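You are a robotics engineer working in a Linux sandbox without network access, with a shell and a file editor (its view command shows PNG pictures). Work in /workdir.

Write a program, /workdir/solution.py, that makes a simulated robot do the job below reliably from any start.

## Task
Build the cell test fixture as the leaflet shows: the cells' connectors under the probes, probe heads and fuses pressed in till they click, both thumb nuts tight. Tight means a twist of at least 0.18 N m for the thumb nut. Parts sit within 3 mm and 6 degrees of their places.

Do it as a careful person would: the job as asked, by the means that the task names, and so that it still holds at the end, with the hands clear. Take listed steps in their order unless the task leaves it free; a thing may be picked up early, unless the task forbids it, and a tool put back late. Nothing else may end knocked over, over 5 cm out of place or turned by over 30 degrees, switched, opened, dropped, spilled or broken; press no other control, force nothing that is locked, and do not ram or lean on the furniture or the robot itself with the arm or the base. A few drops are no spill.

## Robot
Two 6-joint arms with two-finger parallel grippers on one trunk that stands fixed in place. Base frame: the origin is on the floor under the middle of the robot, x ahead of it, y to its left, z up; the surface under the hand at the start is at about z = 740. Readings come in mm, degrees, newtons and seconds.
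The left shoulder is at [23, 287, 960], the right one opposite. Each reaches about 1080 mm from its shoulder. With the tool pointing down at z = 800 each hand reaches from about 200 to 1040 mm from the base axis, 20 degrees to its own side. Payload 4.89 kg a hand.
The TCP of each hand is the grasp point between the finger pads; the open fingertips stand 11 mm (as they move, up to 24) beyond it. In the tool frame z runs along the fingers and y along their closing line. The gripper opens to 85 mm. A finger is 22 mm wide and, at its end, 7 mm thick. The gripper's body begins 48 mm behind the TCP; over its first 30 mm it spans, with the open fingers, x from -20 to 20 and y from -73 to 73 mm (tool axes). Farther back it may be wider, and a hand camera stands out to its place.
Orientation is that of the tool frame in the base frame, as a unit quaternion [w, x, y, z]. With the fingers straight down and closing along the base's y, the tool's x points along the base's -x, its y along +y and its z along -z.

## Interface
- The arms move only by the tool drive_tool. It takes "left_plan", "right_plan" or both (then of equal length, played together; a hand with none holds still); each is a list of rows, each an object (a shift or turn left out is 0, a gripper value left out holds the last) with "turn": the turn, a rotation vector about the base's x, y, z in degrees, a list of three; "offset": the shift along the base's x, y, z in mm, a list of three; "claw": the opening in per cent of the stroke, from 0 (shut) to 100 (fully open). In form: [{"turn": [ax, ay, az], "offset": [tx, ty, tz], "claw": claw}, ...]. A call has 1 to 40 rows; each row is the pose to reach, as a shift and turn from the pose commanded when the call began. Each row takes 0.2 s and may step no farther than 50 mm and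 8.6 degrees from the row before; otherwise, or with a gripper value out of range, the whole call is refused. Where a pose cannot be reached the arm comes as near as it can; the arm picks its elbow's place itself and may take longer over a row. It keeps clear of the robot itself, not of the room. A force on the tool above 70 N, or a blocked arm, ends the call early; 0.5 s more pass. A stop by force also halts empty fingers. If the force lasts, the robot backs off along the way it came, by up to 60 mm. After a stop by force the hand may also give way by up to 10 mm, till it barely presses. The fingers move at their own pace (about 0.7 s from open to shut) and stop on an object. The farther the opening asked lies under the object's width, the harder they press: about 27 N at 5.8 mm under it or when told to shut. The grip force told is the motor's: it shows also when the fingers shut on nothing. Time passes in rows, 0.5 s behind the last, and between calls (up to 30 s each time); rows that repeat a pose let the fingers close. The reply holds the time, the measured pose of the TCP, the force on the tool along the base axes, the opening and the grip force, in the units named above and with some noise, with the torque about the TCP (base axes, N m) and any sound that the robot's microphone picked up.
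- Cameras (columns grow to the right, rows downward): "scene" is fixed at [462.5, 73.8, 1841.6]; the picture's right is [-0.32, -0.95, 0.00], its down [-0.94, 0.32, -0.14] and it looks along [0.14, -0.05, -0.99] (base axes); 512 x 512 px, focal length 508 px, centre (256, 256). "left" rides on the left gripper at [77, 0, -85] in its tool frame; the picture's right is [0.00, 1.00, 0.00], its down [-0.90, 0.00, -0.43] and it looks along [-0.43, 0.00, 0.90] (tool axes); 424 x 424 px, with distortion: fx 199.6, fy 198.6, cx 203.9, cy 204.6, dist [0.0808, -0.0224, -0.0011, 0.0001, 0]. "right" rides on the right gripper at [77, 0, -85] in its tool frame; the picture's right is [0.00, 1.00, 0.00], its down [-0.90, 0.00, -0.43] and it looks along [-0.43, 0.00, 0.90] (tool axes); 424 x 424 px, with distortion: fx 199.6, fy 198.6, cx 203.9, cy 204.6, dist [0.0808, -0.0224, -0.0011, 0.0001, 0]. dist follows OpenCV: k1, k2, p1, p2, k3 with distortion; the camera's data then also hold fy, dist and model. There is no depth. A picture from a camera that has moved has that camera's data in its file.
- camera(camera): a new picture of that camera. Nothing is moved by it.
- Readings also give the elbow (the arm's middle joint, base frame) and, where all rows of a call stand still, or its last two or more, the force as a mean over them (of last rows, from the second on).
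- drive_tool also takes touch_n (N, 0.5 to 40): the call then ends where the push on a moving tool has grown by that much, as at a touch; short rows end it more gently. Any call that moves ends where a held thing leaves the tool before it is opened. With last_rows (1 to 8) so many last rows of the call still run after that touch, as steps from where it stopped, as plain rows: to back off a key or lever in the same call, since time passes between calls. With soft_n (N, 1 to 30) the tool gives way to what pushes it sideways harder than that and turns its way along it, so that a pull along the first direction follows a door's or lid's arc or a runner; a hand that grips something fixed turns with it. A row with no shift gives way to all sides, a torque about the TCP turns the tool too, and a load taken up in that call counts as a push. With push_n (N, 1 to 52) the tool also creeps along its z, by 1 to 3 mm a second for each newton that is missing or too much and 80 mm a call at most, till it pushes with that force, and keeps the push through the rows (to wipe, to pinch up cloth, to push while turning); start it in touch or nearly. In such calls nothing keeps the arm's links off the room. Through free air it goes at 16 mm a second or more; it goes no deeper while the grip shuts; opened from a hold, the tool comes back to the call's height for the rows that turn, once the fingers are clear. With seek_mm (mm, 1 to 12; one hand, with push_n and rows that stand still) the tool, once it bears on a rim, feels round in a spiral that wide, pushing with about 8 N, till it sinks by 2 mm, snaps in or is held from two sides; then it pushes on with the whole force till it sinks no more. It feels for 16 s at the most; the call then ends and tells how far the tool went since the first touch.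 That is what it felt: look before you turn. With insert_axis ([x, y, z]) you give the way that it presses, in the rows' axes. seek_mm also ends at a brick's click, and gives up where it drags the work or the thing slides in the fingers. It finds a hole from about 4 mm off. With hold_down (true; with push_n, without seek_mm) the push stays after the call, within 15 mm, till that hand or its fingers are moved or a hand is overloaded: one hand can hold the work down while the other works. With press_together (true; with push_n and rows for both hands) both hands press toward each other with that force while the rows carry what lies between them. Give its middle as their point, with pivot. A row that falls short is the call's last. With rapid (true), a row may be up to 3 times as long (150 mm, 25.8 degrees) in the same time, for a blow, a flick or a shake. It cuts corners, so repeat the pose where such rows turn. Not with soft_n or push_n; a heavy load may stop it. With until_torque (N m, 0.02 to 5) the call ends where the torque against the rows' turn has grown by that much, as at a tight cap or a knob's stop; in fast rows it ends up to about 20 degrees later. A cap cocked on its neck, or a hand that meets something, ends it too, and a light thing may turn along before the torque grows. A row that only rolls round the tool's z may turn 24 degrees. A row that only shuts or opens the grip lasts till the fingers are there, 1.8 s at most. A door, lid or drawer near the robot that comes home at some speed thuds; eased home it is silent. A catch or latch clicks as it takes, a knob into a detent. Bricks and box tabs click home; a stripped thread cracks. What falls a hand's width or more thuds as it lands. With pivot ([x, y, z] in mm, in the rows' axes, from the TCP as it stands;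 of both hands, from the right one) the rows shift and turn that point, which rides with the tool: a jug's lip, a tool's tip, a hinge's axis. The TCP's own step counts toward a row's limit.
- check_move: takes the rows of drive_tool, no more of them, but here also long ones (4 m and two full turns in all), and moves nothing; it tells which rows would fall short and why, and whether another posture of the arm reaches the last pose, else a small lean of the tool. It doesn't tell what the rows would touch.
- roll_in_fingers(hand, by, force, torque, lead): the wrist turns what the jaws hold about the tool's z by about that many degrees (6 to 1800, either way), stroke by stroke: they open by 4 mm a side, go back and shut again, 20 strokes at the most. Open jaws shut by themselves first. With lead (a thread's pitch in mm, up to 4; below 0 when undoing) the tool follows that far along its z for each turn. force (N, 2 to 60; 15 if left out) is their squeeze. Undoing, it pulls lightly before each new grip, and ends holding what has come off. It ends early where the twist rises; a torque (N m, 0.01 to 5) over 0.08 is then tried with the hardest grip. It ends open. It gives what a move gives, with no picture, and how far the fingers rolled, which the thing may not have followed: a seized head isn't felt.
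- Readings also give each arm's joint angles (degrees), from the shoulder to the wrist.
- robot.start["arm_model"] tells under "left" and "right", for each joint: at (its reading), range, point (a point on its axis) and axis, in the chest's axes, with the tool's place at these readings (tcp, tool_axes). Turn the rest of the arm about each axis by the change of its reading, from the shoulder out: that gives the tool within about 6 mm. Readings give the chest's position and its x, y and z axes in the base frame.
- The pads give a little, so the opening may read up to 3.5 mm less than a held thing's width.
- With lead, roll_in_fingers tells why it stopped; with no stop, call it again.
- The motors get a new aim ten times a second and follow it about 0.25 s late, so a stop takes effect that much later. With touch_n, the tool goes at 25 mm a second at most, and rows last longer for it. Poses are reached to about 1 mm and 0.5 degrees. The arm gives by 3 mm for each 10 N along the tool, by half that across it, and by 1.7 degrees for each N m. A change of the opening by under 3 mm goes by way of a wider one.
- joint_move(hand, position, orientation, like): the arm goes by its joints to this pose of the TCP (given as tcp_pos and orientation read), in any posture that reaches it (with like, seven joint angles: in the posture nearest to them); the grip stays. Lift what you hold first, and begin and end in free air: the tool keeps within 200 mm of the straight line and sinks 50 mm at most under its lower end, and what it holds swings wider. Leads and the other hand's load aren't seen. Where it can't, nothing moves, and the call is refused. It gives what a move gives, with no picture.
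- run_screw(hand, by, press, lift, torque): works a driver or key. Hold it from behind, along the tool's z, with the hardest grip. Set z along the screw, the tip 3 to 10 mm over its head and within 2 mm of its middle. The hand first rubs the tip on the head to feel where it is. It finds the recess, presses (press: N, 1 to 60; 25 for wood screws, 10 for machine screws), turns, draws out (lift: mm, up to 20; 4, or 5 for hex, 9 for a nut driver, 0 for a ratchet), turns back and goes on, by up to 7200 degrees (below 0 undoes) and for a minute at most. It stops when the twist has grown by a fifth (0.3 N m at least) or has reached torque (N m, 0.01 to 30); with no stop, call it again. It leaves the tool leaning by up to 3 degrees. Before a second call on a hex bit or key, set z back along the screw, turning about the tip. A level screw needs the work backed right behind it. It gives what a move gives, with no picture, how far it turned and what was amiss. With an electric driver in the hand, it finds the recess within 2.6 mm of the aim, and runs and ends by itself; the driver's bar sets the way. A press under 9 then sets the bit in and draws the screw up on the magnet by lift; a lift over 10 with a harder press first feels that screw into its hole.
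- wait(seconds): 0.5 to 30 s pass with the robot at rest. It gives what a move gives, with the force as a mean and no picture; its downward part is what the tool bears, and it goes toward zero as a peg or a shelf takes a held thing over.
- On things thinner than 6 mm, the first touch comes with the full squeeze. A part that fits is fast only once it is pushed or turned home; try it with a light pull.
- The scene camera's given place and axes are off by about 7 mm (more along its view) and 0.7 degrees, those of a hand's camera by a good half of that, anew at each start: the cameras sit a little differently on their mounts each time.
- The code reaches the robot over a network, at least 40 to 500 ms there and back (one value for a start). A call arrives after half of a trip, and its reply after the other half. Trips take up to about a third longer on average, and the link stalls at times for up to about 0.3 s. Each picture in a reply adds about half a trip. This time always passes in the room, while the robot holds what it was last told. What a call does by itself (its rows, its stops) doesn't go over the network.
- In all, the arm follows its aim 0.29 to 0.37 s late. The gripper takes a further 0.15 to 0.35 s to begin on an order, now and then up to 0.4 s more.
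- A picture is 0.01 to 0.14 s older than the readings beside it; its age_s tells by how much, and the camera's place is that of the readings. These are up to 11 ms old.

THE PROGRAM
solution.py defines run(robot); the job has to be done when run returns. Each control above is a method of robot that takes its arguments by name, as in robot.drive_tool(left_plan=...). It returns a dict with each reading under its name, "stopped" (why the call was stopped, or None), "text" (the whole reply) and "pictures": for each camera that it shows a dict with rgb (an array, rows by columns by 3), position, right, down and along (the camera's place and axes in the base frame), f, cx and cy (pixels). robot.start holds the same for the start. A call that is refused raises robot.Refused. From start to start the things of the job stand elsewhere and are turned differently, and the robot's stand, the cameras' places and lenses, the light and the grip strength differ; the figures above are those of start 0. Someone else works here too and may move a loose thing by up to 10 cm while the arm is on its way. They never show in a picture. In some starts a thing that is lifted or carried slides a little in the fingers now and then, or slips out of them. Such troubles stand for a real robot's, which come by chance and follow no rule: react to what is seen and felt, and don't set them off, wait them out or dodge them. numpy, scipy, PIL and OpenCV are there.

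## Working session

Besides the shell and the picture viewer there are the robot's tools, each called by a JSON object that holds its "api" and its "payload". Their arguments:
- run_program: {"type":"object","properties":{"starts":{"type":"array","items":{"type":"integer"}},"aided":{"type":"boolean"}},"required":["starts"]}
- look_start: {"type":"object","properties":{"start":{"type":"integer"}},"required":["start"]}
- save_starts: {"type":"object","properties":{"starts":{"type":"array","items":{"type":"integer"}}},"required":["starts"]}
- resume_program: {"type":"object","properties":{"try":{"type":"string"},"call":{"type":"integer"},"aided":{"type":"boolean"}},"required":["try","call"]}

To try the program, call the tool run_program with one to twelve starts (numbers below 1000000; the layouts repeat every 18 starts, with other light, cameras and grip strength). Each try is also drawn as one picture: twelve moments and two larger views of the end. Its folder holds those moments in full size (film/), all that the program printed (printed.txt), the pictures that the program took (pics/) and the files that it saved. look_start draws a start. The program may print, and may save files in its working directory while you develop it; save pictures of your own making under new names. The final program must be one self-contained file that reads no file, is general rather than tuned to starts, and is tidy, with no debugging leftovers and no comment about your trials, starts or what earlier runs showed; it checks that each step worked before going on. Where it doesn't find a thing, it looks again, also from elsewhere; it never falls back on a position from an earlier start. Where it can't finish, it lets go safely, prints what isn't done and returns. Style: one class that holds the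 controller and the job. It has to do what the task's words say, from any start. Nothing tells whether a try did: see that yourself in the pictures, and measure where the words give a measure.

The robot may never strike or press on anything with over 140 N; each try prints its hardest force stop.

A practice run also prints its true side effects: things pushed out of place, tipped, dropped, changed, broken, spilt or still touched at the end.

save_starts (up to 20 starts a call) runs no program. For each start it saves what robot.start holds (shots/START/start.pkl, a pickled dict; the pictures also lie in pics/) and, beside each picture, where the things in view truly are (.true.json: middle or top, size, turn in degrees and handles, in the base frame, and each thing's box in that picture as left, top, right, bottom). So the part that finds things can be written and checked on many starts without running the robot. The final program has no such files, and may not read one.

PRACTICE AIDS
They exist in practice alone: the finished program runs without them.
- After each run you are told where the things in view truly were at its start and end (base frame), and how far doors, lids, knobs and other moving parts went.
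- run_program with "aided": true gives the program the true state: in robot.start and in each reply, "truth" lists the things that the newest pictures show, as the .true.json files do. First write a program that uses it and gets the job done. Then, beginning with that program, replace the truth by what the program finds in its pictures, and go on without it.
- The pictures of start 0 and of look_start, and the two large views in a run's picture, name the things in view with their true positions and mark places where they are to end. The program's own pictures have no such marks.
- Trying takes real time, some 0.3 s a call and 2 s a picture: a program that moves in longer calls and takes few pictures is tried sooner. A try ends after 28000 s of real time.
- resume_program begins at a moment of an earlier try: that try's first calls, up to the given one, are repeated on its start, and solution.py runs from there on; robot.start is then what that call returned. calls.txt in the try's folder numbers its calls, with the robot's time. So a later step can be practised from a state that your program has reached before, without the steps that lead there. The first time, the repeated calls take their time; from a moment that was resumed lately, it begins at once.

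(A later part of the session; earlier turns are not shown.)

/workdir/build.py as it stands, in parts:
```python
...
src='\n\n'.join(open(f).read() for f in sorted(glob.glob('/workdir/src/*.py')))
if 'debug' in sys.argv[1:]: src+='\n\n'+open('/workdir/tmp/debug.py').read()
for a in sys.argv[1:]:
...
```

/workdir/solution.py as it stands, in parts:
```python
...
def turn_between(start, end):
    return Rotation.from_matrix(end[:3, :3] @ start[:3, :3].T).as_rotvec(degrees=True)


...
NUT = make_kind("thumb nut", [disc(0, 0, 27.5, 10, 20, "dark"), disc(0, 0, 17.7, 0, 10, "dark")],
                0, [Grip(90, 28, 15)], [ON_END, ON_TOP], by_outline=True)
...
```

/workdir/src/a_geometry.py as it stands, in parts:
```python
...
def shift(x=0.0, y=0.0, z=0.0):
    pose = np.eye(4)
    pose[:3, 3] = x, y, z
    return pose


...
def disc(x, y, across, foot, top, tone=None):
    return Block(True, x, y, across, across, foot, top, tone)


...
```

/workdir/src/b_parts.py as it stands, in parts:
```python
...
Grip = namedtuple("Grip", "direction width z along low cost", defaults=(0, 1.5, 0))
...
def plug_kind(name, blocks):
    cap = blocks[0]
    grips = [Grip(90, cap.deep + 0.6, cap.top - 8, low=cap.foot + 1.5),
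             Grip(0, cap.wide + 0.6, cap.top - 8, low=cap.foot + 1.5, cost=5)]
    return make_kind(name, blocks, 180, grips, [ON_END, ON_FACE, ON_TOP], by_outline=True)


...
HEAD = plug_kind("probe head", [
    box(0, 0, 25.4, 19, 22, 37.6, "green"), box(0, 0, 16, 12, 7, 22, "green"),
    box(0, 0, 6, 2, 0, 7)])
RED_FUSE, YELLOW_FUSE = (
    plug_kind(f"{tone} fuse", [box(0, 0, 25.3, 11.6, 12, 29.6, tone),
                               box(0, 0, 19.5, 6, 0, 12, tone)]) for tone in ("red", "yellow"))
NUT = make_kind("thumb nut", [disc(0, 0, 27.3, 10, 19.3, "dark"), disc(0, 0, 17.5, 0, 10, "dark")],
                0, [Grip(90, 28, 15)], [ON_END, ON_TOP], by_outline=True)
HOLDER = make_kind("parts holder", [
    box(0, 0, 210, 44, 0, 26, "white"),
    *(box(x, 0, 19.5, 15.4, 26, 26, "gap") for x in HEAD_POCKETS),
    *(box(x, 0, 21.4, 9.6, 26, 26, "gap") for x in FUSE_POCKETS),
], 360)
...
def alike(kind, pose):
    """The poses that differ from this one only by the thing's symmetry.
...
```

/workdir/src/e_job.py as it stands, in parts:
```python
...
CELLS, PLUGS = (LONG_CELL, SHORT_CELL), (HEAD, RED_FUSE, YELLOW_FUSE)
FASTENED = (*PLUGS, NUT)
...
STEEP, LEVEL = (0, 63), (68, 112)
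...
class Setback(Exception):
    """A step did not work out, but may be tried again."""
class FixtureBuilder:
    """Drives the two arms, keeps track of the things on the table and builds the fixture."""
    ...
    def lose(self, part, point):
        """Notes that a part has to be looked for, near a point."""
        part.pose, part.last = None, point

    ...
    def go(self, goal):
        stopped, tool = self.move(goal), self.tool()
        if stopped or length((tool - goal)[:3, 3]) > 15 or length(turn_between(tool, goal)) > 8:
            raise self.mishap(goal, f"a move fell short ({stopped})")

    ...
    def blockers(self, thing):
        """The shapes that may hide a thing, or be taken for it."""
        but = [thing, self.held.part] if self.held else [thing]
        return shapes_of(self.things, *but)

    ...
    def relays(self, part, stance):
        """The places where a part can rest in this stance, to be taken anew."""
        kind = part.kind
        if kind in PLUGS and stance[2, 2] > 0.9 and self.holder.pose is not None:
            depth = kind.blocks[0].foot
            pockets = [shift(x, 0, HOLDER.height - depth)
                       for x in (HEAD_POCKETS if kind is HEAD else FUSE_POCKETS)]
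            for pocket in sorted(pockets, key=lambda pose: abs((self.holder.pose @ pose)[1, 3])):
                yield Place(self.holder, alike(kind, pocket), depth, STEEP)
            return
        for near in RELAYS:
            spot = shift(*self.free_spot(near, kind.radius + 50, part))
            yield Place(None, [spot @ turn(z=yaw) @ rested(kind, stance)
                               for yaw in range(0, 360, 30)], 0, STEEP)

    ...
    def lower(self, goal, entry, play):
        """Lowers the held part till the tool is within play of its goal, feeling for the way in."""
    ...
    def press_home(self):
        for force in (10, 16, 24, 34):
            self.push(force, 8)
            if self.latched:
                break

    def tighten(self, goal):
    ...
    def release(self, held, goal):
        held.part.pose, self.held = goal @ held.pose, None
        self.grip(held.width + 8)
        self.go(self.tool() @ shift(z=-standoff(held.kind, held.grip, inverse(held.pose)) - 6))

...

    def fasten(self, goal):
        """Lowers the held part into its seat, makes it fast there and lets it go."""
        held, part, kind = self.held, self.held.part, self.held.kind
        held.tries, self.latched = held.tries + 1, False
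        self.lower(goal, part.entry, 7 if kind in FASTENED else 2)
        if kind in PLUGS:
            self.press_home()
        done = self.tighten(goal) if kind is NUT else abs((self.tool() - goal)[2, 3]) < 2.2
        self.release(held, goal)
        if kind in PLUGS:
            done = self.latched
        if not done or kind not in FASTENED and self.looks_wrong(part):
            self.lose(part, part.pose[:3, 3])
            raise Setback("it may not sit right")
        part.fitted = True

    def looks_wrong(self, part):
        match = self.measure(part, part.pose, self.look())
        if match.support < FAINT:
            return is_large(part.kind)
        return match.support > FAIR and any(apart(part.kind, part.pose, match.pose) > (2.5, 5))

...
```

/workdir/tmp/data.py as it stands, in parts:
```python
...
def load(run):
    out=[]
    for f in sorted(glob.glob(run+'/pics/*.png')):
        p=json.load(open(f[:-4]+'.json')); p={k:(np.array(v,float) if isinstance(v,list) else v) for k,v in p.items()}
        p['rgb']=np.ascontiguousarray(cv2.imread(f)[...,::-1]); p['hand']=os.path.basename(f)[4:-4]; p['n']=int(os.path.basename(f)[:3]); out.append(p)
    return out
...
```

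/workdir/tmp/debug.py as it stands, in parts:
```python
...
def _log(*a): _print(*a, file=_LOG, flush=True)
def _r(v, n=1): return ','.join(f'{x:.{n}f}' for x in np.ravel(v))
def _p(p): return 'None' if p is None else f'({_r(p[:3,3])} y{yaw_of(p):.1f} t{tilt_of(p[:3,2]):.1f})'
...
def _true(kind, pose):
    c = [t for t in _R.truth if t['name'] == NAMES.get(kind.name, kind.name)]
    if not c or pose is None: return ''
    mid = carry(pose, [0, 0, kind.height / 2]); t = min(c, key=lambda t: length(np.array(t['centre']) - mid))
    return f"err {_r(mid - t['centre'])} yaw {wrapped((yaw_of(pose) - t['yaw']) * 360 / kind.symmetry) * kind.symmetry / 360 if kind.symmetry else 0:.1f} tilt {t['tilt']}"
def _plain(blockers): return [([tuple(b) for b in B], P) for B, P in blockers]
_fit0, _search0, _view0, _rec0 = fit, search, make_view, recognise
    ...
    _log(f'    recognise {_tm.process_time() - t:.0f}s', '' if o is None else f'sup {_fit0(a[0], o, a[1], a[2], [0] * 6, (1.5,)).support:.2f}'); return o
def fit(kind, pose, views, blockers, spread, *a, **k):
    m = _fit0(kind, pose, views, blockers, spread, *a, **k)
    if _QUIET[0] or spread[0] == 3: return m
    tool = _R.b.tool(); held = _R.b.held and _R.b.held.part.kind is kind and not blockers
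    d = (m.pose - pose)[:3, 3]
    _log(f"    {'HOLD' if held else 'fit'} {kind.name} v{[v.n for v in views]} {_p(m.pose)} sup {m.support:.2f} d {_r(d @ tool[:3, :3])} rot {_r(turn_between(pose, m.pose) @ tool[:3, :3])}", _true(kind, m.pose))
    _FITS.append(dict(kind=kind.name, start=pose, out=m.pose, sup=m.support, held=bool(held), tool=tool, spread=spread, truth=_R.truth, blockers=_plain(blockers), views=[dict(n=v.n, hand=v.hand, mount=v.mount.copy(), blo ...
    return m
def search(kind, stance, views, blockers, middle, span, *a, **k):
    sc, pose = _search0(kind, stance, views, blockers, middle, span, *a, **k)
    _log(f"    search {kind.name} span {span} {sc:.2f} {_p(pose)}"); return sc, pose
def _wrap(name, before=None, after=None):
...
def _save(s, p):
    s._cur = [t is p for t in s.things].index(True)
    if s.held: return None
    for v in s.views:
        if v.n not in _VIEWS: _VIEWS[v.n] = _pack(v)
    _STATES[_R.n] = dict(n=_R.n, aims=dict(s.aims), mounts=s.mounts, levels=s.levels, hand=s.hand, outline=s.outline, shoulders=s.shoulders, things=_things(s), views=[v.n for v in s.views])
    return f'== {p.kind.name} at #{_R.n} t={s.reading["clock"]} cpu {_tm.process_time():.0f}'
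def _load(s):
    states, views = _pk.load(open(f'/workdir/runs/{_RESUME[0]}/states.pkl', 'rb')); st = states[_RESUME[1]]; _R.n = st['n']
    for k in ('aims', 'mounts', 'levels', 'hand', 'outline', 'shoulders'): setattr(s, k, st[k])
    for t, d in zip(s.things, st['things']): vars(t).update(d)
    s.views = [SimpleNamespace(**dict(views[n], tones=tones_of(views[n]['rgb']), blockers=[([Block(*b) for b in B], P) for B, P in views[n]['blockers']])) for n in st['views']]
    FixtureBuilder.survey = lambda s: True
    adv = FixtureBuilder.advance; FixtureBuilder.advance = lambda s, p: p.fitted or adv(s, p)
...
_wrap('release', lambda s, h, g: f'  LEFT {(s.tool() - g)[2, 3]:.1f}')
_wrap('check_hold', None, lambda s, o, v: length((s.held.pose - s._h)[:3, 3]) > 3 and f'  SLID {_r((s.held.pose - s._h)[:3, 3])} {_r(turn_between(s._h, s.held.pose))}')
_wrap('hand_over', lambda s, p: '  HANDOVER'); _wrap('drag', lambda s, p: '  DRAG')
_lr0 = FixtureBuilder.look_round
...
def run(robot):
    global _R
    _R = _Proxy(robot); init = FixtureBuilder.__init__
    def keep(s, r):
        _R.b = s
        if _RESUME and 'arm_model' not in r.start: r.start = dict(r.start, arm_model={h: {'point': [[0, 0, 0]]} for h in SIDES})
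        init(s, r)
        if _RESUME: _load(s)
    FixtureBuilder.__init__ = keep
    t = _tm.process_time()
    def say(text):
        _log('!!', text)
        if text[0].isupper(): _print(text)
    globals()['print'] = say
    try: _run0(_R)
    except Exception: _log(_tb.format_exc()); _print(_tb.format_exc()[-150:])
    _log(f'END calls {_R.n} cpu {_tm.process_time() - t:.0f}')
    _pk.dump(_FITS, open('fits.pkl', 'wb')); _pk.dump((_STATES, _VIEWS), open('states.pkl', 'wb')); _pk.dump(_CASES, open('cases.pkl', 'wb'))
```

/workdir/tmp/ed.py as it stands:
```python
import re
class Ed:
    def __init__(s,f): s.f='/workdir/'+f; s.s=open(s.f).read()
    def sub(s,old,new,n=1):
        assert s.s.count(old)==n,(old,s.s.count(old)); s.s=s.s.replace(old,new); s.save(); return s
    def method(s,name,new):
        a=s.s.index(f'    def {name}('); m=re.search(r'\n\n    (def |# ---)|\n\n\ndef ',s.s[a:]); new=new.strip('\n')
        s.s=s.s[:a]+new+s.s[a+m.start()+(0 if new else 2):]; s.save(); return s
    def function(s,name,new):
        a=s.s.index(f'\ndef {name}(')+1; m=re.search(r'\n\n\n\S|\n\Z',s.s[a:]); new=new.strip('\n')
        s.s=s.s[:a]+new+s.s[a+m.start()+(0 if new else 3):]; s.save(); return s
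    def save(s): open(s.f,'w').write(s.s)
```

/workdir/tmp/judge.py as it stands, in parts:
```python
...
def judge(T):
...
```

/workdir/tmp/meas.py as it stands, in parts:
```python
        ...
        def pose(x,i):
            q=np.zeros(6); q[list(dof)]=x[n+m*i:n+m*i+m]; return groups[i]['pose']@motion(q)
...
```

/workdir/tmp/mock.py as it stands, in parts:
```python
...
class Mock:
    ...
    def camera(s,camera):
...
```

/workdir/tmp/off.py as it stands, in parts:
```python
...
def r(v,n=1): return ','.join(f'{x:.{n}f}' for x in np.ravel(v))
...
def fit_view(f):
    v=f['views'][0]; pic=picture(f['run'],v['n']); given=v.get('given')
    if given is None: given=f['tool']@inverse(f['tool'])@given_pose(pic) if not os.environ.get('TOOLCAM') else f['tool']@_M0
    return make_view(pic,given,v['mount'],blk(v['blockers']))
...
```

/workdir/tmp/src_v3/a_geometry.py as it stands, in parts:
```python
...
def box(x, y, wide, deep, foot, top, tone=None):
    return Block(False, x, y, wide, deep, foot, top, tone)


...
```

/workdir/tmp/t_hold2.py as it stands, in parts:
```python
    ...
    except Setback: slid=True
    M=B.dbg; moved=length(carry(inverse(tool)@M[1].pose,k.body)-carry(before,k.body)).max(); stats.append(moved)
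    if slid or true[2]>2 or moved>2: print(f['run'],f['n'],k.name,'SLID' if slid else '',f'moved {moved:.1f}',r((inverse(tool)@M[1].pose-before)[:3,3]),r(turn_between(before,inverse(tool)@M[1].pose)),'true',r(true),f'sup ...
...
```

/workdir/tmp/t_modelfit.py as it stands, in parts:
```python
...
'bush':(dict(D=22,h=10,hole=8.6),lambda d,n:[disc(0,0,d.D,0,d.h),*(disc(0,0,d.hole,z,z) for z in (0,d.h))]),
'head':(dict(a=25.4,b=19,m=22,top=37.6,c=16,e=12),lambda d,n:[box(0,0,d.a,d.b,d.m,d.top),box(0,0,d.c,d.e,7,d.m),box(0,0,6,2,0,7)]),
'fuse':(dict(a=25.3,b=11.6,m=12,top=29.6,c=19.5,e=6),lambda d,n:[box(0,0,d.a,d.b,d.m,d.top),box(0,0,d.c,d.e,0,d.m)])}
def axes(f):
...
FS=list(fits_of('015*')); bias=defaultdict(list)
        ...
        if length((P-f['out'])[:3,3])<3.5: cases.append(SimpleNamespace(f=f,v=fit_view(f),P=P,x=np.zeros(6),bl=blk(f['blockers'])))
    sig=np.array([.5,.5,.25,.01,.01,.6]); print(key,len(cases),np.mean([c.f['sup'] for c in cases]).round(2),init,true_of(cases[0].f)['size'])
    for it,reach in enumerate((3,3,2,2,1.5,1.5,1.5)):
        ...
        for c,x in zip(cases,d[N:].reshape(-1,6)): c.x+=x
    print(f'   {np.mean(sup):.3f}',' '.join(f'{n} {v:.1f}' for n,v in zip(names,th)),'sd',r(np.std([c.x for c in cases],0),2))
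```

View /workdir/tmp/a.png

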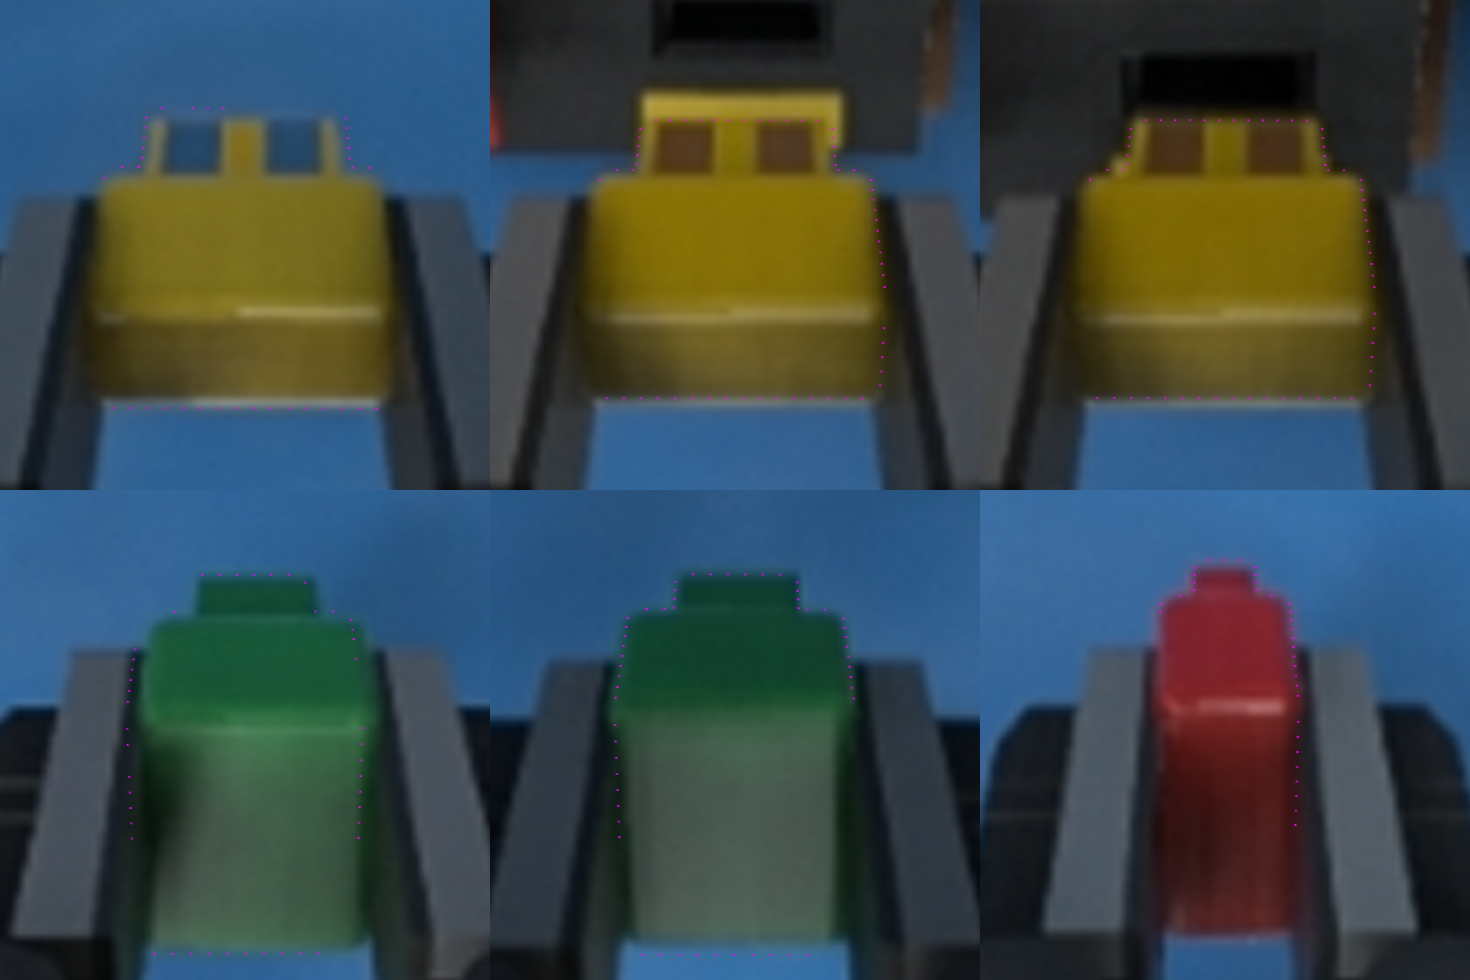

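```bash
cd /workdir; python3 - <<'E'
exec(open('/workdir/tmp/ed.py').read())
t=Ed('tmp/t_modelfit.py')
t.sub("    sig=np.array([.5,.5,.25,.01,.01,.6]);","""    prev=None
    for f in FS:
        if key in f['kind'] and f['held'] and prev is not None and not prev['held'] and prev['kind']==f['kind']:
            v=fit_view(f); v.blockers=v.blockers[:1]; cases.append(SimpleNamespace(f=f,v=v,P=f['start'],x=np.zeros(6),bl=[]))
        prev=f
    sig=np.array([.6,.6,.3,.01,.01,.6]);""")
t.sub("dict(a=25.4,b=19,m=22,top=37.6,c=16,e=12),lambda d,n:[box(0,0,d.a,d.b,d.m,d.top),box(0,0,d.c,d.e,7,d.m),box(0,0,6,2,0,7)]","dict(a=25,b=19,m=23,top=37.2,c=15.6,e=11.7,f=7.5),lambda d,n:[box(0,0,d.a,d.b,d.m,d.top),box(0,0,d.c,d.e,d.f,d.m),box(0,0,6,2,0,d.f)]")
t.sub("dict(a=25.3,b=11.6,m=12,top=29.6,c=19.5,e=6),lambda d,n:[box(0,0,d.a,d.b,d.m,d.top),box(0,0,d.c,d.e,0,d.m)]","dict(a=25.3,b=11.6,m=13.5,top=29.3,c=18.5,e=6,f=0.5),lambda d,n:[box(0,0,d.a,d.b,d.m,d.top),box(0,0,d.c,d.e,d.f,d.m)]")
t.sub("print(f'   {np.mean(sup):.3f}'","print(f'   {np.mean(sup):.3f} held',r([s for s,c in zip(sup,cases) if c.f['held']],2),'\\n  '")
E
python3 tmp/t_modelfit.py head nut > tmp/o1.txt & python3 tmp/t_modelfit.py fuse sleeve bush; wait; cat tmp/o1.txt
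```

```text
fuse 30 0.88 {'a': 25.3, 'b': 11.6, 'm': 13.5, 'top': 29.3, 'c': 18.5, 'e': 6, 'f': 0.5} [26.0, 12.0, 30.0]
   0.956 held 0.66,0.91,0.95,0.94,0.89,1.00,0.94,0.93,0.91,1.00 
   a 25.6 b 11.7 m 13.9 top 29.4 c 18.2 e 5.9 f 2.1 sd 0.12,0.29,0.02,0.00,0.00,0.04
sleeve 45 0.92 {'D': 18, 'h': 26, 'hole': 8.6} [18.0, 18.0, 26.0]
   0.893 held 1.00,0.89,1.00,1.00,0.98,1.00,0.53,0.98,0.98,1.00,0.98 
   D 17.8 h 26.3 hole 8.9 sd 0.24,0.39,0.04,0.00,0.00,0.00
bush 41 0.94 {'D': 22, 'h': 10, 'hole': 8.6} [22.0, 22.0, 10.0]
   0.935 held 0.86,0.87,0.92,0.93,0.90,0.95,0.87,0.82,0.95,0.93 
   D 22.1 h 10.5 hole 8.8 sd 0.26,0.35,0.05,0.00,0.00,0.00
head 33 0.83 {'a': 25, 'b': 19, 'm': 23, 'top': 37.2, 'c': 15.6, 'e': 11.7, 'f': 7.5} [26.0, 20.0, 38.0]
   0.874 held 0.94,0.98,0.57,0.98,0.94,0.75,0.98,0.95,0.89,0.98,0.91 
   a 24.9 b 19.2 m 23.3 top 37.6 c 15.8 e 11.8 f 7.8 sd 0.17,0.30,0.03,0.00,0.00,0.03
nut 39 0.84 {'D': 27.5, 'd': 17.7, 'm': 10, 'top': 20} [28.0, 28.0, 21.0]
   0.858 held 0.89,0.75,0.84,0.65,0.93,0.84,0.80,0.90,0.95,0.90,0.90,0.92,0.94 
   D 27.0 d 17.0 m 10.1 top 19.9 sd 0.24,0.32,0.04,0.00,0.00,0.00
```

```bash
cd /workdir; python3 - <<'E'
exec(open('/workdir/tmp/ed.py').read())
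b=Ed('src/b_parts.py')
b.sub('''    grips = [Grip(90, cap.deep + 0.6, cap.top - 8, low=cap.foot + 1.5),
             Grip(0, cap.wide + 0.6, cap.top - 8, low=cap.foot + 1.5, cost=5)]''','''    grips = [Grip(90, cap.deep + 0.6, cap.top - 8, low=cap.foot),
             Grip(0, cap.wide + 0.6, cap.top - 8, low=cap.foot, cost=5)]''')
b.sub('''    box(0, 0, 25.4, 19, 22, 37.6, "green"), box(0, 0, 16, 12, 7, 22, "green"),
    box(0, 0, 6, 2, 0, 7)])''','''    box(0, 0, 25, 19.2, 23.3, 37.6, "green"), box(0, 0, 15.8, 11.8, 7.8, 23.3, "green"),
    box(0, 0, 6, 2, 0, 7.8)])''')
b.sub('''    plug_kind(f"{tone} fuse", [box(0, 0, 25.3, 11.6, 12, 29.6, tone),
                               box(0, 0, 19.5, 6, 0, 12, tone)]) for tone in ("red", "yellow"))''','''    plug_kind(f"{tone} fuse", [box(0, 0, 25.6, 11.7, 13.9, 29.4, tone),
                               box(0, 0, 18.2, 5.9, 2.1, 13.9, tone), box(0, 0, 15, 2, 0, 2.1)])
    for tone in ("red", "yellow"))''')
b.sub('disc(0, 0, 27.3, 10, 19.3, "dark"), disc(0, 0, 17.5, 0, 10, "dark")','disc(0, 0, 27.2, 10, 19.6, "dark"), disc(0, 0, 17.3, 0, 10, "dark")')
e=Ed('src/e_job.py')
e.sub('''            depth = kind.blocks[0].foot
            pockets = [shift(x, 0, HOLDER.height - depth)''','''            pockets = [shift(x, 0, HOLDER.height - part.entry)''').sub('alike(kind, pocket), depth, STEEP)','alike(kind, pocket), part.entry, STEEP)')
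E
python3 tmp/t_hold2.py '015*'; python3 tmp/t_refit.py '015*' | grep -E '^(probe|red|yellow|thumb)' | cut -c1-90;  sed -i '/self.dbg = /d' src/e_job.py; sed -i 's/M=B.dbg; /M=B.dbg if hasattr(B,"dbg") else sys.exit("needs dbg"); /' tmp/t_hold2.py
```

```text
015_start0 144 long cell SLID moved 5.2 0.5,-0.7,1.9 -0.0,4.3,0.3 true -1.1,-1.2,2.6 sup 0.86 0.52 0.95
015_start0 146 long cell  moved 0.1 -0.1,-0.1,-0.0 0.0,0.1,0.0 true -0.4,-1.3,2.7 sup 0.86 0.91 0.92
015_start1 173 long cell  moved 2.9 -0.9,0.1,1.5 0.0,-1.5,0.2 true 0.6,0.1,0.1 sup 0.93 0.89 0.93
  fresh 015_start1 360 probe head 0.57 -0.2,-0.0,-0.1
015_start5 179 short cell  moved 2.1 -0.9,0.0,1.3 -0.0,-1.1,-0.0 true -0.7,0.1,-0.5 sup 0.97 0.96 0.98
015_start8 402 red fuse SLID moved 4.5 -0.0,-0.0,4.5 0.0,-0.0,-0.0 true -0.8,-0.1,4.1 sup 0.93 0.66 0.98
015_start8 404 red fuse  moved 0.1 0.0,0.0,-0.1 -0.0,-0.0,-0.0 true 0.1,-0.2,4.3 sup 0.93 0.93 0.93
172 [0.18485066 0.95620355 1.841844  ]
probe head   | d1.0 n22 mean -0.0,0.3,0.0 sd 0.7,0.7,0.2 max 1.4,1.9,0.4 sup 0.96 | d0.1 n
thumb nut    | d1.0 n26 mean -0.1,0.3,-0.2 sd 0.5,0.9,0.1 max 1.0,2.0,0.4 sup 0.93 | d0.1 
red fuse     | d1.0 n10 mean -0.4,-0.2,-0.0 sd 0.4,0.5,0.1 max 0.9,0.9,0.3 sup 0.97 | d0.1
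yellow fuse  | d1.0 n10 mean 0.1,0.2,0.3 sd 0.2,0.5,0.1 max 0.4,0.9,0.5 sup 0.99 | d0.1 n1
```

```bash
cd /workdir; python3 - <<'E'
exec(open('/workdir/tmp/ed.py').read())
e=Ed('src/e_job.py')
e.method('fasten','''
    def fasten(self, goal):
        """Lowers the held part into its seat, makes it fast there and lets it go."""
        held, part, kind = self.held, self.held.part, self.held.kind
        held.tries, self.latched = held.tries + 1, False
        self.lower(goal, part.entry, 7 if kind in FASTENED else 2)
        down = abs((self.tool() - goal)[2, 3]) < min(2.2, 0.3 * part.entry)
        tight = kind is NUT and self.tighten(goal)
        if kind in PLUGS:
            self.press_home()
        self.release(held, goal)
        if kind in FASTENED:
            part.fitted = tight if kind is NUT else self.latched
        else:
            part.fitted = down and not self.looks_wrong(part)
        if not part.fitted:
            self.lose(part, part.pose[:3, 3])
            raise Setback("it may not sit right")
''')
d=Ed('tmp/debug.py')
a=d.s.index('def fit(kind, pose'); b=d.s.index('def search(')
d.s=d.s[:a]+'''_LAST = []
def _note(tag, kind, pose, views, blockers, spread, m):
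    tool = _R.b.tool(); d = (m.pose - pose)[:3, 3]
    _log(f"    {tag} {kind.name} v{views[0].n} {_p(m.pose)} sup {m.support:.2f} d {_r(d @ tool[:3, :3])} rot {_r(turn_between(pose, m.pose) @ tool[:3, :3])}", _true(kind, m.pose))
    _FITS.append(dict(tag=tag, kind=kind.name, start=pose, out=m.pose, sup=m.support, held=tag != 'fit', tool=tool, spread=spread, truth=_R.truth, blockers=_plain(blockers), views=[dict(n=v.n, hand=v.hand, given=v.given, mount=v.mount.copy(), blockers=_plain(v.blockers)) for v in views]))
def fit(kind, pose, views, blockers, spread, *a, **k):
    m = _fit0(kind, pose, views, blockers, spread, *a, **k)
    if spread[0] in (1, 0.1): _note('GRIP' if spread[0] == 1 else 'HOLD', kind, pose, views, blockers, spread, m)
    return m
_me0 = FixtureBuilder.measure
def _me(s, thing, pose, view):
    m = _me0(s, thing, pose, view); _note('fit', thing.kind, pose, [view], s.blockers(thing), None, m); return m
FixtureBuilder.measure = _me
'''+d.s[b:]
d.sub("mounts=s.mounts, levels","cameras=s.cameras, mounts=s.mounts, levels").sub("for k in ('aims', 'mounts',","for k in ('aims', 'cameras', 'mounts',")
d.sub("r.start = dict(r.start, arm_model=","r.start = dict(r.start, pictures=_pk.load(open('/workdir/shots/0/start.pkl', 'rb'))['pictures'], arm_model=")
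a=d.s.index("_wrap('check_hold'"); b=d.s.index("_wrap('hand_over'")
d.s=d.s[:a]+'''_ch0 = FixtureBuilder.check_hold
def _ch(s, view):
    h = s.held.pose
    try: _ch0(s, view)
    except Setback: _log(f'  SLID {_r((s.held.pose - h)[:3, 3])} {_r(turn_between(h, s.held.pose))}', _true(s.held.kind, s.tool() @ s.held.pose)); raise
FixtureBuilder.check_hold = _ch
'''+d.s[b:]
d.sub("    _log(f'END calls","    if 'truth' in robot.start or _RESUME: _pk.dump(robot.camera(camera='scene').get('truth', []), open('end.pkl', 'wb'))\n    _log(f'END calls")
E
cat > tmp/sum.sh <<'E'
#!/bin/bash
# one-glance summary of runs
cd /workdir; python3 tmp/judge.py "$1" 2>/dev/null
for d in runs/$1; do echo "-- $d $(grep END $d/log.txt) seeks $(grep -c seek_mm $d/log.txt) LEFT $(grep LEFT $d/log.txt | awk '{printf "%s ",$2}')"; grep -nE '^!!|SLID|LOCATE|HANDOVER|DRAG|Error|pop|crack' $d/log.txt | grep -v 'is built' | cut -c1-${2:-130}; done
E
chmod +x tmp/sum.sh; python3 build.py debug; python3 -m pyflakes solution.py 2>/dev/null | head
```

```text
(no output)
```

{"api": "run_program", "payload": {"starts": [1,14,27,29], "aided": true}}

```text
start 1: the program ran to its end; ended at 636 s after 280 calls; force stops 0; side effects: fx cell short is still touched; picture: runs/016_start1/film.png
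truly, at the start (base frame, mm): fixture base middle [651.0, 126.0, 776.0], turned 80.0 degrees; long cell nest middle [1048.0, 385.0, 747.0], turned 22.0 degrees; long reference cell middle [884.0, 433.0, 756.0], turned 4.0 degrees; short cell nest middle [625.0, 347.0, 747.0], turned -76.0 degrees; short reference cell middle [890.0, 347.0, 756.0], turned 4.0 degrees; probe bar middle [884.0, 100.0, 749.0], turned -86.0 degrees; spacer sleeve middle [895.0, -66.0, 753.0], turned -75.0 degrees; clamp bush middle [620.0, -244.0, 745.0], turned -21.0 degrees; spacer sleeve middle [736.0, -43.0, 753.0], turned 119.0 degrees; clamp bush middle [841.0, -204.0, 745.0], turned 124.0 degrees; thumb nut middle [967.0, -299.0, 750.0], turned 77.0 degrees; probe head middle [845.0, -100.0, 759.0], turned -71.0 degrees; thumb nut middle [659.0, -338.0, 750.0], turned 22.0 degrees; probe head middle [789.0, 49.0, 759.0], turned -121.0 degrees; red fuse plug middle [971.0, -171.0, 755.0], turned 55.0 degrees; yellow fuse plug middle [677.0, -228.0, 755.0], turned 61.0 degrees
truly, at the end (base frame, mm): fixture base middle [651.0, 126.0, 776.0], turned 80.0 degrees; long cell nest middle [635.0, 83.0, 765.0], turned 80.0 degrees; long reference cell middle [635.0, 83.0, 769.0], turned 170.0 degrees; short cell nest middle [632.0, 152.0, 765.0], turned -100.0 degrees; short reference cell middle [890.0, 347.0, 756.0], turned 4.0 degrees; probe bar middle [884.0, 100.0, 749.0], turned -86.0 degrees; spacer sleeve middle [895.0, -66.0, 753.0], turned -75.0 degrees; clamp bush middle [620.0, -244.0, 745.0], turned -21.0 degrees; spacer sleeve middle [736.0, -43.0, 753.0], turned 119.0 degrees; clamp bush middle [841.0, -204.0, 745.0], turned 124.0 degrees; thumb nut middle [967.0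, -299.0, 750.0], turned 77.0 degrees; probe head middle [845.0, -100.0, 759.0], turned -71.0 degrees; thumb nut middle [659.0, -338.0, 750.0], turned 22.0 degrees; probe head middle [789.0, 49.0, 759.0], turned -121.0 degrees; red fuse plug middle [971.0, -171.0, 755.0], turned 55.0 degrees; yellow fuse plug middle [677.0, -228.0, 755.0], turned 61.0 degrees
Not fitted: short cell, sleeve, sleeve, bar, probe head, probe head, bush, bush, thumb nut, thumb nut, red fuse, yellow fuse.

start 14: the program ran to its end; ended at 1270 s after 490 calls; force stops 0; side effects: none; picture: runs/016_start14/film.png
truly, at the start (base frame, mm): fixture base middle [803.0, 40.0, 776.0], turned -90.0 degrees; long cell nest middle [678.0, 351.0, 747.0], turned -167.0 degrees; long reference cell middle [912.0, 365.0, 756.0], turned -13.0 degrees; short cell nest middle [778.0, 228.0, 747.0], turned -169.0 degrees; short reference cell middle [892.0, 281.0, 756.0], turned -13.0 degrees; probe bar middle [958.0, 11.0, 749.0], turned -74.0 degrees; spacer sleeve middle [623.0, 47.0, 753.0], turned 34.0 degrees; clamp bush middle [876.0, -126.0, 745.0], turned 143.0 degrees; spacer sleeve middle [631.0, -2.0, 753.0], turned 120.0 degrees; clamp bush middle [801.0, -137.0, 745.0], turned -79.0 degrees; thumb nut middle [904.0, -379.0, 750.0], turned -54.0 degrees; probe head middle [909.0, -314.0, 759.0], turned -29.0 degrees; thumb nut middle [682.0, 11.0, 750.0], turned -52.0 degrees; probe head middle [1045.0, -306.0, 759.0], turned 119.0 degrees; red fuse plug middle [682.0, -346.0, 755.0], turned -167.0 degrees; yellow fuse plug middle [1004.0, -253.0, 755.0], turned 61.0 degrees
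truly, at the end (base frame, mm): fixture base middle [803.0, 40.0, 776.0], turned -90.0 degrees; long cell nest middle [812.0, 85.0, 765.0], turned -90.0 degrees; long reference cell middle [813.0, 85.0, 769.0], turned 0.0 degrees; short cell nest middle [827.0, 17.0, 765.0], turned -90.0 degrees; short reference cell middle [827.0, 18.0, 769.0], turned 0.0 degrees; probe bar middle [845.0, 39.0, 793.0], turned -90.0 degrees; spacer sleeve middle [845.0, 130.0, 771.0], turned 8.0 degrees; clamp bush middle [845.0, 130.0, 799.0], turned 112.0 degrees; spacer sleeve middle [845.0, -50.0, 771.0], turned 52.0 degrees; clamp bush middle [846.0, -50.0, 799.0], turned -36.0 degrees; thumb nut middle [845.0, 130.0, 814.0], turned 10.0 degrees; probe head middle [845.0, 5.0, 791.0], turned 90.0 degrees; thumb nut middle [845.0, -50.0, 814.0], turned -47.0 degrees; probe head middle [845.0, 73.0, 791.0], turned 90.0 degrees; red fuse plug middle [758.0, 0.0, 776.0], turned -90.0 degrees; yellow fuse plug middle [758.0, -42.0, 776.0], turned 90.0 degrees
The fixture is built.

start 27: the program ran to its end; ended at 1435 s after 553 calls; force stops 0; side effects: none; picture: runs/016_start27/film.png
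truly, at the start (base frame, mm): fixture base middle [628.0, 246.0, 776.0], turned -168.0 degrees; long cell nest middle [899.0, 547.0, 747.0], turned -93.0 degrees; long reference cell middle [864.0, 433.0, 756.0], turned -1.0 degrees; short cell nest middle [568.0, 394.0, 747.0], turned -77.0 degrees; short reference cell middle [863.0, 347.0, 756.0], turned -1.0 degrees; probe bar middle [866.0, 180.0, 749.0], turned -115.0 degrees; spacer sleeve middle [710.0, 50.0, 753.0], turned -129.0 degrees; clamp bush middle [552.0, -20.0, 745.0], turned -91.0 degrees; spacer sleeve middle [811.0, -108.0, 753.0], turned 139.0 degrees; clamp bush middle [916.0, 34.0, 745.0], turned 67.0 degrees; thumb nut middle [759.0, 109.0, 750.0], turned 29.0 degrees; probe head middle [755.0, -247.0, 759.0], turned 87.0 degrees; thumb nut middle [826.0, -159.0, 750.0], turned 61.0 degrees; probe head middle [745.0, -306.0, 759.0], turned 21.0 degrees; red fuse plug middle [899.0, -51.0, 755.0], turned -126.0 degrees; yellow fuse plug middle [751.0, -50.0, 755.0], turned 0.0 degrees
truly, at the end (base frame, mm): fixture base middle [628.0, 246.0, 776.0], turned -168.0 degrees; long cell nest middle [675.0, 246.0, 765.0], turned -168.0 degrees; long reference cell middle [674.0, 246.0, 769.0], turned -78.0 degrees; short cell nest middle [611.0, 217.0, 765.0], turned -168.0 degrees; short reference cell middle [611.0, 218.0, 769.0], turned -78.0 degrees; probe bar middle [638.0, 205.0, 793.0], turned -168.0 degrees; clamp bush middle [726.0, 223.0, 799.0], turned 110.0 degrees; thumb nut middle [725.0, 223.0, 814.0], turned 14.0 degrees; probe head middle [671.0, 212.0, 791.0], turned 12.0 degrees; thumb nut middle [549.0, 186.0, 814.0], turned 108.0 degrees; probe head middle [605.0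, 197.0, 791.0], turned 12.0 degrees; red fuse plug middle [580.0, 281.0, 776.0], turned -168.0 degrees; yellow fuse plug middle [539.0, 273.0, 776.0], turned 12.0 degrees
The fixture is built.

start 29: the program ran to its end; ended at 1055 s after 422 calls; force stops 0; side effects: none; picture: runs/016_start29/film.png
truly, at the start (base frame, mm): fixture base middle [652.0, 40.0, 776.0], turned -90.0 degrees; long cell nest middle [585.0, 452.0, 747.0], turned -131.0 degrees; long reference cell middle [725.0, 382.0, 756.0], turned 9.0 degrees; short cell nest middle [503.0, 189.0, 747.0], turned 23.0 degrees; short reference cell middle [738.0, 297.0, 756.0], turned 9.0 degrees; probe bar middle [800.0, 34.0, 749.0], turned -107.0 degrees; spacer sleeve middle [672.0, -361.0, 753.0], turned 140.0 degrees; clamp bush middle [791.0, -214.0, 745.0], turned -104.0 degrees; spacer sleeve middle [843.0, -307.0, 753.0], turned 63.0 degrees; clamp bush middle [799.0, -172.0, 745.0], turned -173.0 degrees; thumb nut middle [500.0, -46.0, 750.0], turned 75.0 degrees; probe head middle [467.0, 94.0, 759.0], turned 144.0 degrees; thumb nut middle [491.0, -206.0, 750.0], turned 94.0 degrees; probe head middle [596.0, -386.0, 759.0], turned -79.0 degrees; red fuse plug middle [540.0, -341.0, 755.0], turned 96.0 degrees; yellow fuse plug middle [670.0, -219.0, 755.0], turned 52.0 degrees
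truly, at the end (base frame, mm): fixture base middle [652.0, 40.0, 776.0], turned -90.0 degrees; long cell nest middle [662.0, 85.0, 765.0], turned -90.0 degrees; long reference cell middle [662.0, 85.0, 769.0], turned 0.0 degrees; short cell nest middle [677.0, 17.0, 765.0], turned 90.0 degrees; short reference cell middle [677.0, 17.0, 769.0], turned 0.0 degrees; probe bar middle [695.0, 40.0, 793.0], turned -90.0 degrees; clamp bush middle [695.0, 130.0, 799.0], turned -75.0 degrees; spacer sleeve middle [695.0, -50.0, 771.0], turned 98.0 degrees; clamp bush middle [695.0, -49.0, 799.0], turned 156.0 degrees; thumb nut middle [695.0, -50.0, 814.0], turned 128.0 degrees; parts holder middle [600.0, -235.0, 753.0], turned -90.0 degrees
The fixture is built.
```

```bash
cd /workdir; tmp/sum.sh '016*' | uniq -f1 -c | cut -c1-230 | head -70; grep -n -A32 -m1 '== short cell' runs/016_start1/log.txt | cut -c1-260
```

```text
      1 016_start1 BAD long ne -0.1,-1.2 z0 y0 t0 | short n -0.3,-1.3 z0 y0 t0 | long ce -0.1,-1.2 z0 y0 t0 | **short c 236.5,-221.5 z-13 y-166 t0 | **sleeve -241.7,-155.6 z-18 y0 t0 | **sleeve -61.7,-155.6 z-18 y0 t0 | **bar 14.9
      1 016_start14 ok  long ne -0.0,-0.5 z0 y0 t0 | short n 0.4,-0.5 z0 y0 t0 | long ce 0.0,0.5 z0 y0 t0 | short c -0.6,-0.5 z0 y0 t0 | bar 1.0,-0.5 z0 y0 t0
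      1 016_start27 BAD long ne -1.0,0.3 z0 y0 t0 | short n 0.1,0.3 z0 y0 t0 | long ce 0.0,0.1 z0 y0 t0 | short c -0.1,-0.6 z0 y0 t0 | **sleeve 179.7,-0.2 z0 y0 t0 | bar -1.3,-0.3 z0 y0 t0
      1 016_start29 BAD long ne 0.0,0.5 z0 y0 t0 | short n 0.4,0.5 z0 y0 t0 | long ce 0.0,0.5 z0 y0 t0 | short c 0.4,0.5 z0 y0 t0 | **sleeve 180.0,0.5 z0 y0 t0 | bar 0.0,0.5 z0 y0 t0 | **probe h 68.0,0.5 z0 y1 t0
      1 -- runs/016_start1 END calls 279 cpu 605 seeks 0 LEFT -0.4 -0.1 0.4 0.9 2.0 -0.1 
      1 90:  SLID -6.6,0.1,3.1 -0.1,-9.0,0.1 err -0.2,0.2,-0.5 yaw 0.1 tilt 9
      1 91:!! long nest: it has slid in the fingers
      1 211:!! long cell: it slipped out of the fingers
      1 219:  LOCATE True (590.3,-32.1,743.0 y161.2 t180.0) err -0.7,-1.1,-1.4 yaw 0.2 tilt 180
      1 232:  HANDOVER
      1 234:!! long cell: it slipped out of the fingers
      1 242:  LOCATE True (589.8,-31.8,744.6 y-17.4 t180.0) err 0.8,0.2,0.2 yaw 179.6 tilt 180
      1 253:  HANDOVER
      1 292:!! long cell: it is not quite where it was
     20 336:!! short cell: there is no place for it
      4 356:!! withdrawing: there is no place for it
      1 360:!! Not fitted: short cell, sleeve, sleeve, bar, probe head, probe head, bush, bush, thumb nut, thumb nut, red fuse, yellow fus
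      1 -- runs/016_start14 END calls 489 cpu 114 seeks 3 LEFT -0.3 0.1 -0.2 -0.0 0.3 0.5 -0.0 0.2 0.3 0.5 -1.8 -0.1 -0.0 -0.3 1.6 -0.4 0.2 
      2 201:!! sleeve: it is not quite where it was
      1 -- runs/016_start27 END calls 552 cpu 227 seeks 1 LEFT -0.1 1.0 0.4 -0.3 -0.5 0.0 -0.3 0.0 1.9 -0.3 -0.1 0.1 0.1 -0.8 -0.0 -1.2 2.9 -0.2 0.5 
      1 142:!! long cell: it slipped out of the fingers
      1 150:  LOCATE True (862.7,454.5,750.9 y-0.2 t22.1) err -0.3,-0.6,1.1 yaw 0.8 tilt 19
      1 337:!! probe head: it slipped out of the fingers
      1 345:  LOCATE True (670.2,61.6,778.4 y46.6 t180.0) err 0.2,-0.4,0.6 yaw -0.4 tilt 180
      1 410:!! probe head: it slipped out of the fingers
      1 418:  LOCATE True (650.0,162.3,778.0 y38.2 t180.0) err -0.0,-0.7,0.2 yaw -0.8 tilt 180
      1 -- runs/016_start29 END calls 421 cpu 108 seeks 4 LEFT 0.0 0.3 0.1 0.7 0.1 -0.1 0.0 -0.3 0.0 0.4 0.7 2.2 1.4 -0.0 0.9 
      1 262:!! bar: it is not quite where it was
320:== short cell at #265 t=575.0 cpu 126
321-  PLAN left (90, 37.9, 1.6, 0, -0.6) open 14 lean 0/0 from (889.5,347.1,754.0 y5.3 t0.0) 5s
322-  #266 r driv n2 0.5,0.4,8.1  -> 634.9,83.6,816.8 F 0.3,0.8,0.1 T -0.02,0.01,0.00 w 44.9 0.1 
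323-  #267 r driv n7 -0.1,-0.2,203.4  -> 635.4,84.4,1022.5 F -0.2,-0.7,0.4 T 0.00,-0.02,-0.02 w 44.9 0.0 
324-  #268 r driv n23 -196.2,-539.5,-1.1  -> 437.0,-456.4,1018.0 F -0.1,-0.2,1.2 T -0.01,-0.02,-0.02 w 44.9 0.1 
325-  #269 r driv n2 -8.9,-24.5,-0.0  -> 427.8,-481.9,1018.5 F 0.8,-0.2,0.1 T 0.01,-0.01,0.02 w 44.9 0.0 
326-  #270 l driv n13 459.9,-133.0,0.5  -> 888.5,348.7,1021.9 F -0.3,0.9,-0.4 T -0.01,0.00,-0.01 w 50.8 0.1 
327-  #271 l driv n7 0.5,-0.8,-206.1  -> 889.5,347.6,815.6 F 0.3,-0.4,-0.4 T -0.04,0.03,-0.03 w 50.8 0.2 
328-    fit short cell v272 (889.9,347.0,753.8 y3.9 t0.0) sup 0.98 d -0.4,-0.1,0.2 rot 0.0,-0.0,1.4 err -0.1,-0.0,0.3 yaw -0.1 tilt 0
329-  #273 l driv n2 0.4,-0.4,-26.3  -> 890.8,345.9,790.2 F 0.3,0.2,0.2 T 0.01,0.01,0.00 w 50.8 0.0 
330-    fit short cell v274 (889.8,347.1,753.9 y4.0 t0.0) sup 0.98 d 0.0,0.2,-0.0 rot -0.0,0.0,-0.1 err -0.2,0.1,0.3 yaw 0.0 tilt 0
331-  #275 l driv n2 -0.5,0.7,-13.0 {'touch_n': 6} -> 889.7,345.6,777.1 F -1.4,-0.3,0.0 T 0.02,0.01,0.00 w 50.8 0.0 
332-  #276 l driv n2 0.1,0.8,-0.8 {'touch_n': 6} -> 890.7,345.8,776.2 F -0.1,0.2,0.1 T 0.00,0.01,0.00 w 50.8 0.1 
333-  #277 l driv n2 -0.4,0.7,-0.9 {'touch_n': 6} -> 890.2,347.0,775.0 F 0.0,0.1,-0.4 T -0.01,-0.02,0.03 w 50.8 0.1 
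334-  #278 l driv n2 claw0  -> 890.2,347.4,774.3 F 0.2,0.1,-0.3 T 0.00,0.00,-0.02 w 37.9 28.4 
335-    GRIP short cell v279 (889.9,347.6,753.9 y3.4 t0.0) sup 0.93 d -0.1,0.3,-0.0 rot -0.0,-0.1,0.3 err -0.1,0.6,0.3 yaw 0.4 tilt 0
336-!! short cell: there is no place for it
337-!! short cell: there is no place for it
338-!! short cell: there is no place for it
339-!! short cell: there is no place for it
340-!! short cell: there is no place for it
341-!! short cell: there is no place for it
342-!! short cell: there is no place for it
343-!! short cell: there is no place for it
344-!! short cell: there is no place for it
345-!! short cell: there is no place for it
346-!! short cell: there is no place for it
347-!! short cell: there is no place for it
348-!! short cell: there is no place for it
349-!! short cell: there is no place for it
350-!! short cell: there is no place for it
351-!! short cell: there is no place for it
352-!! short cell: there is no place for it
```

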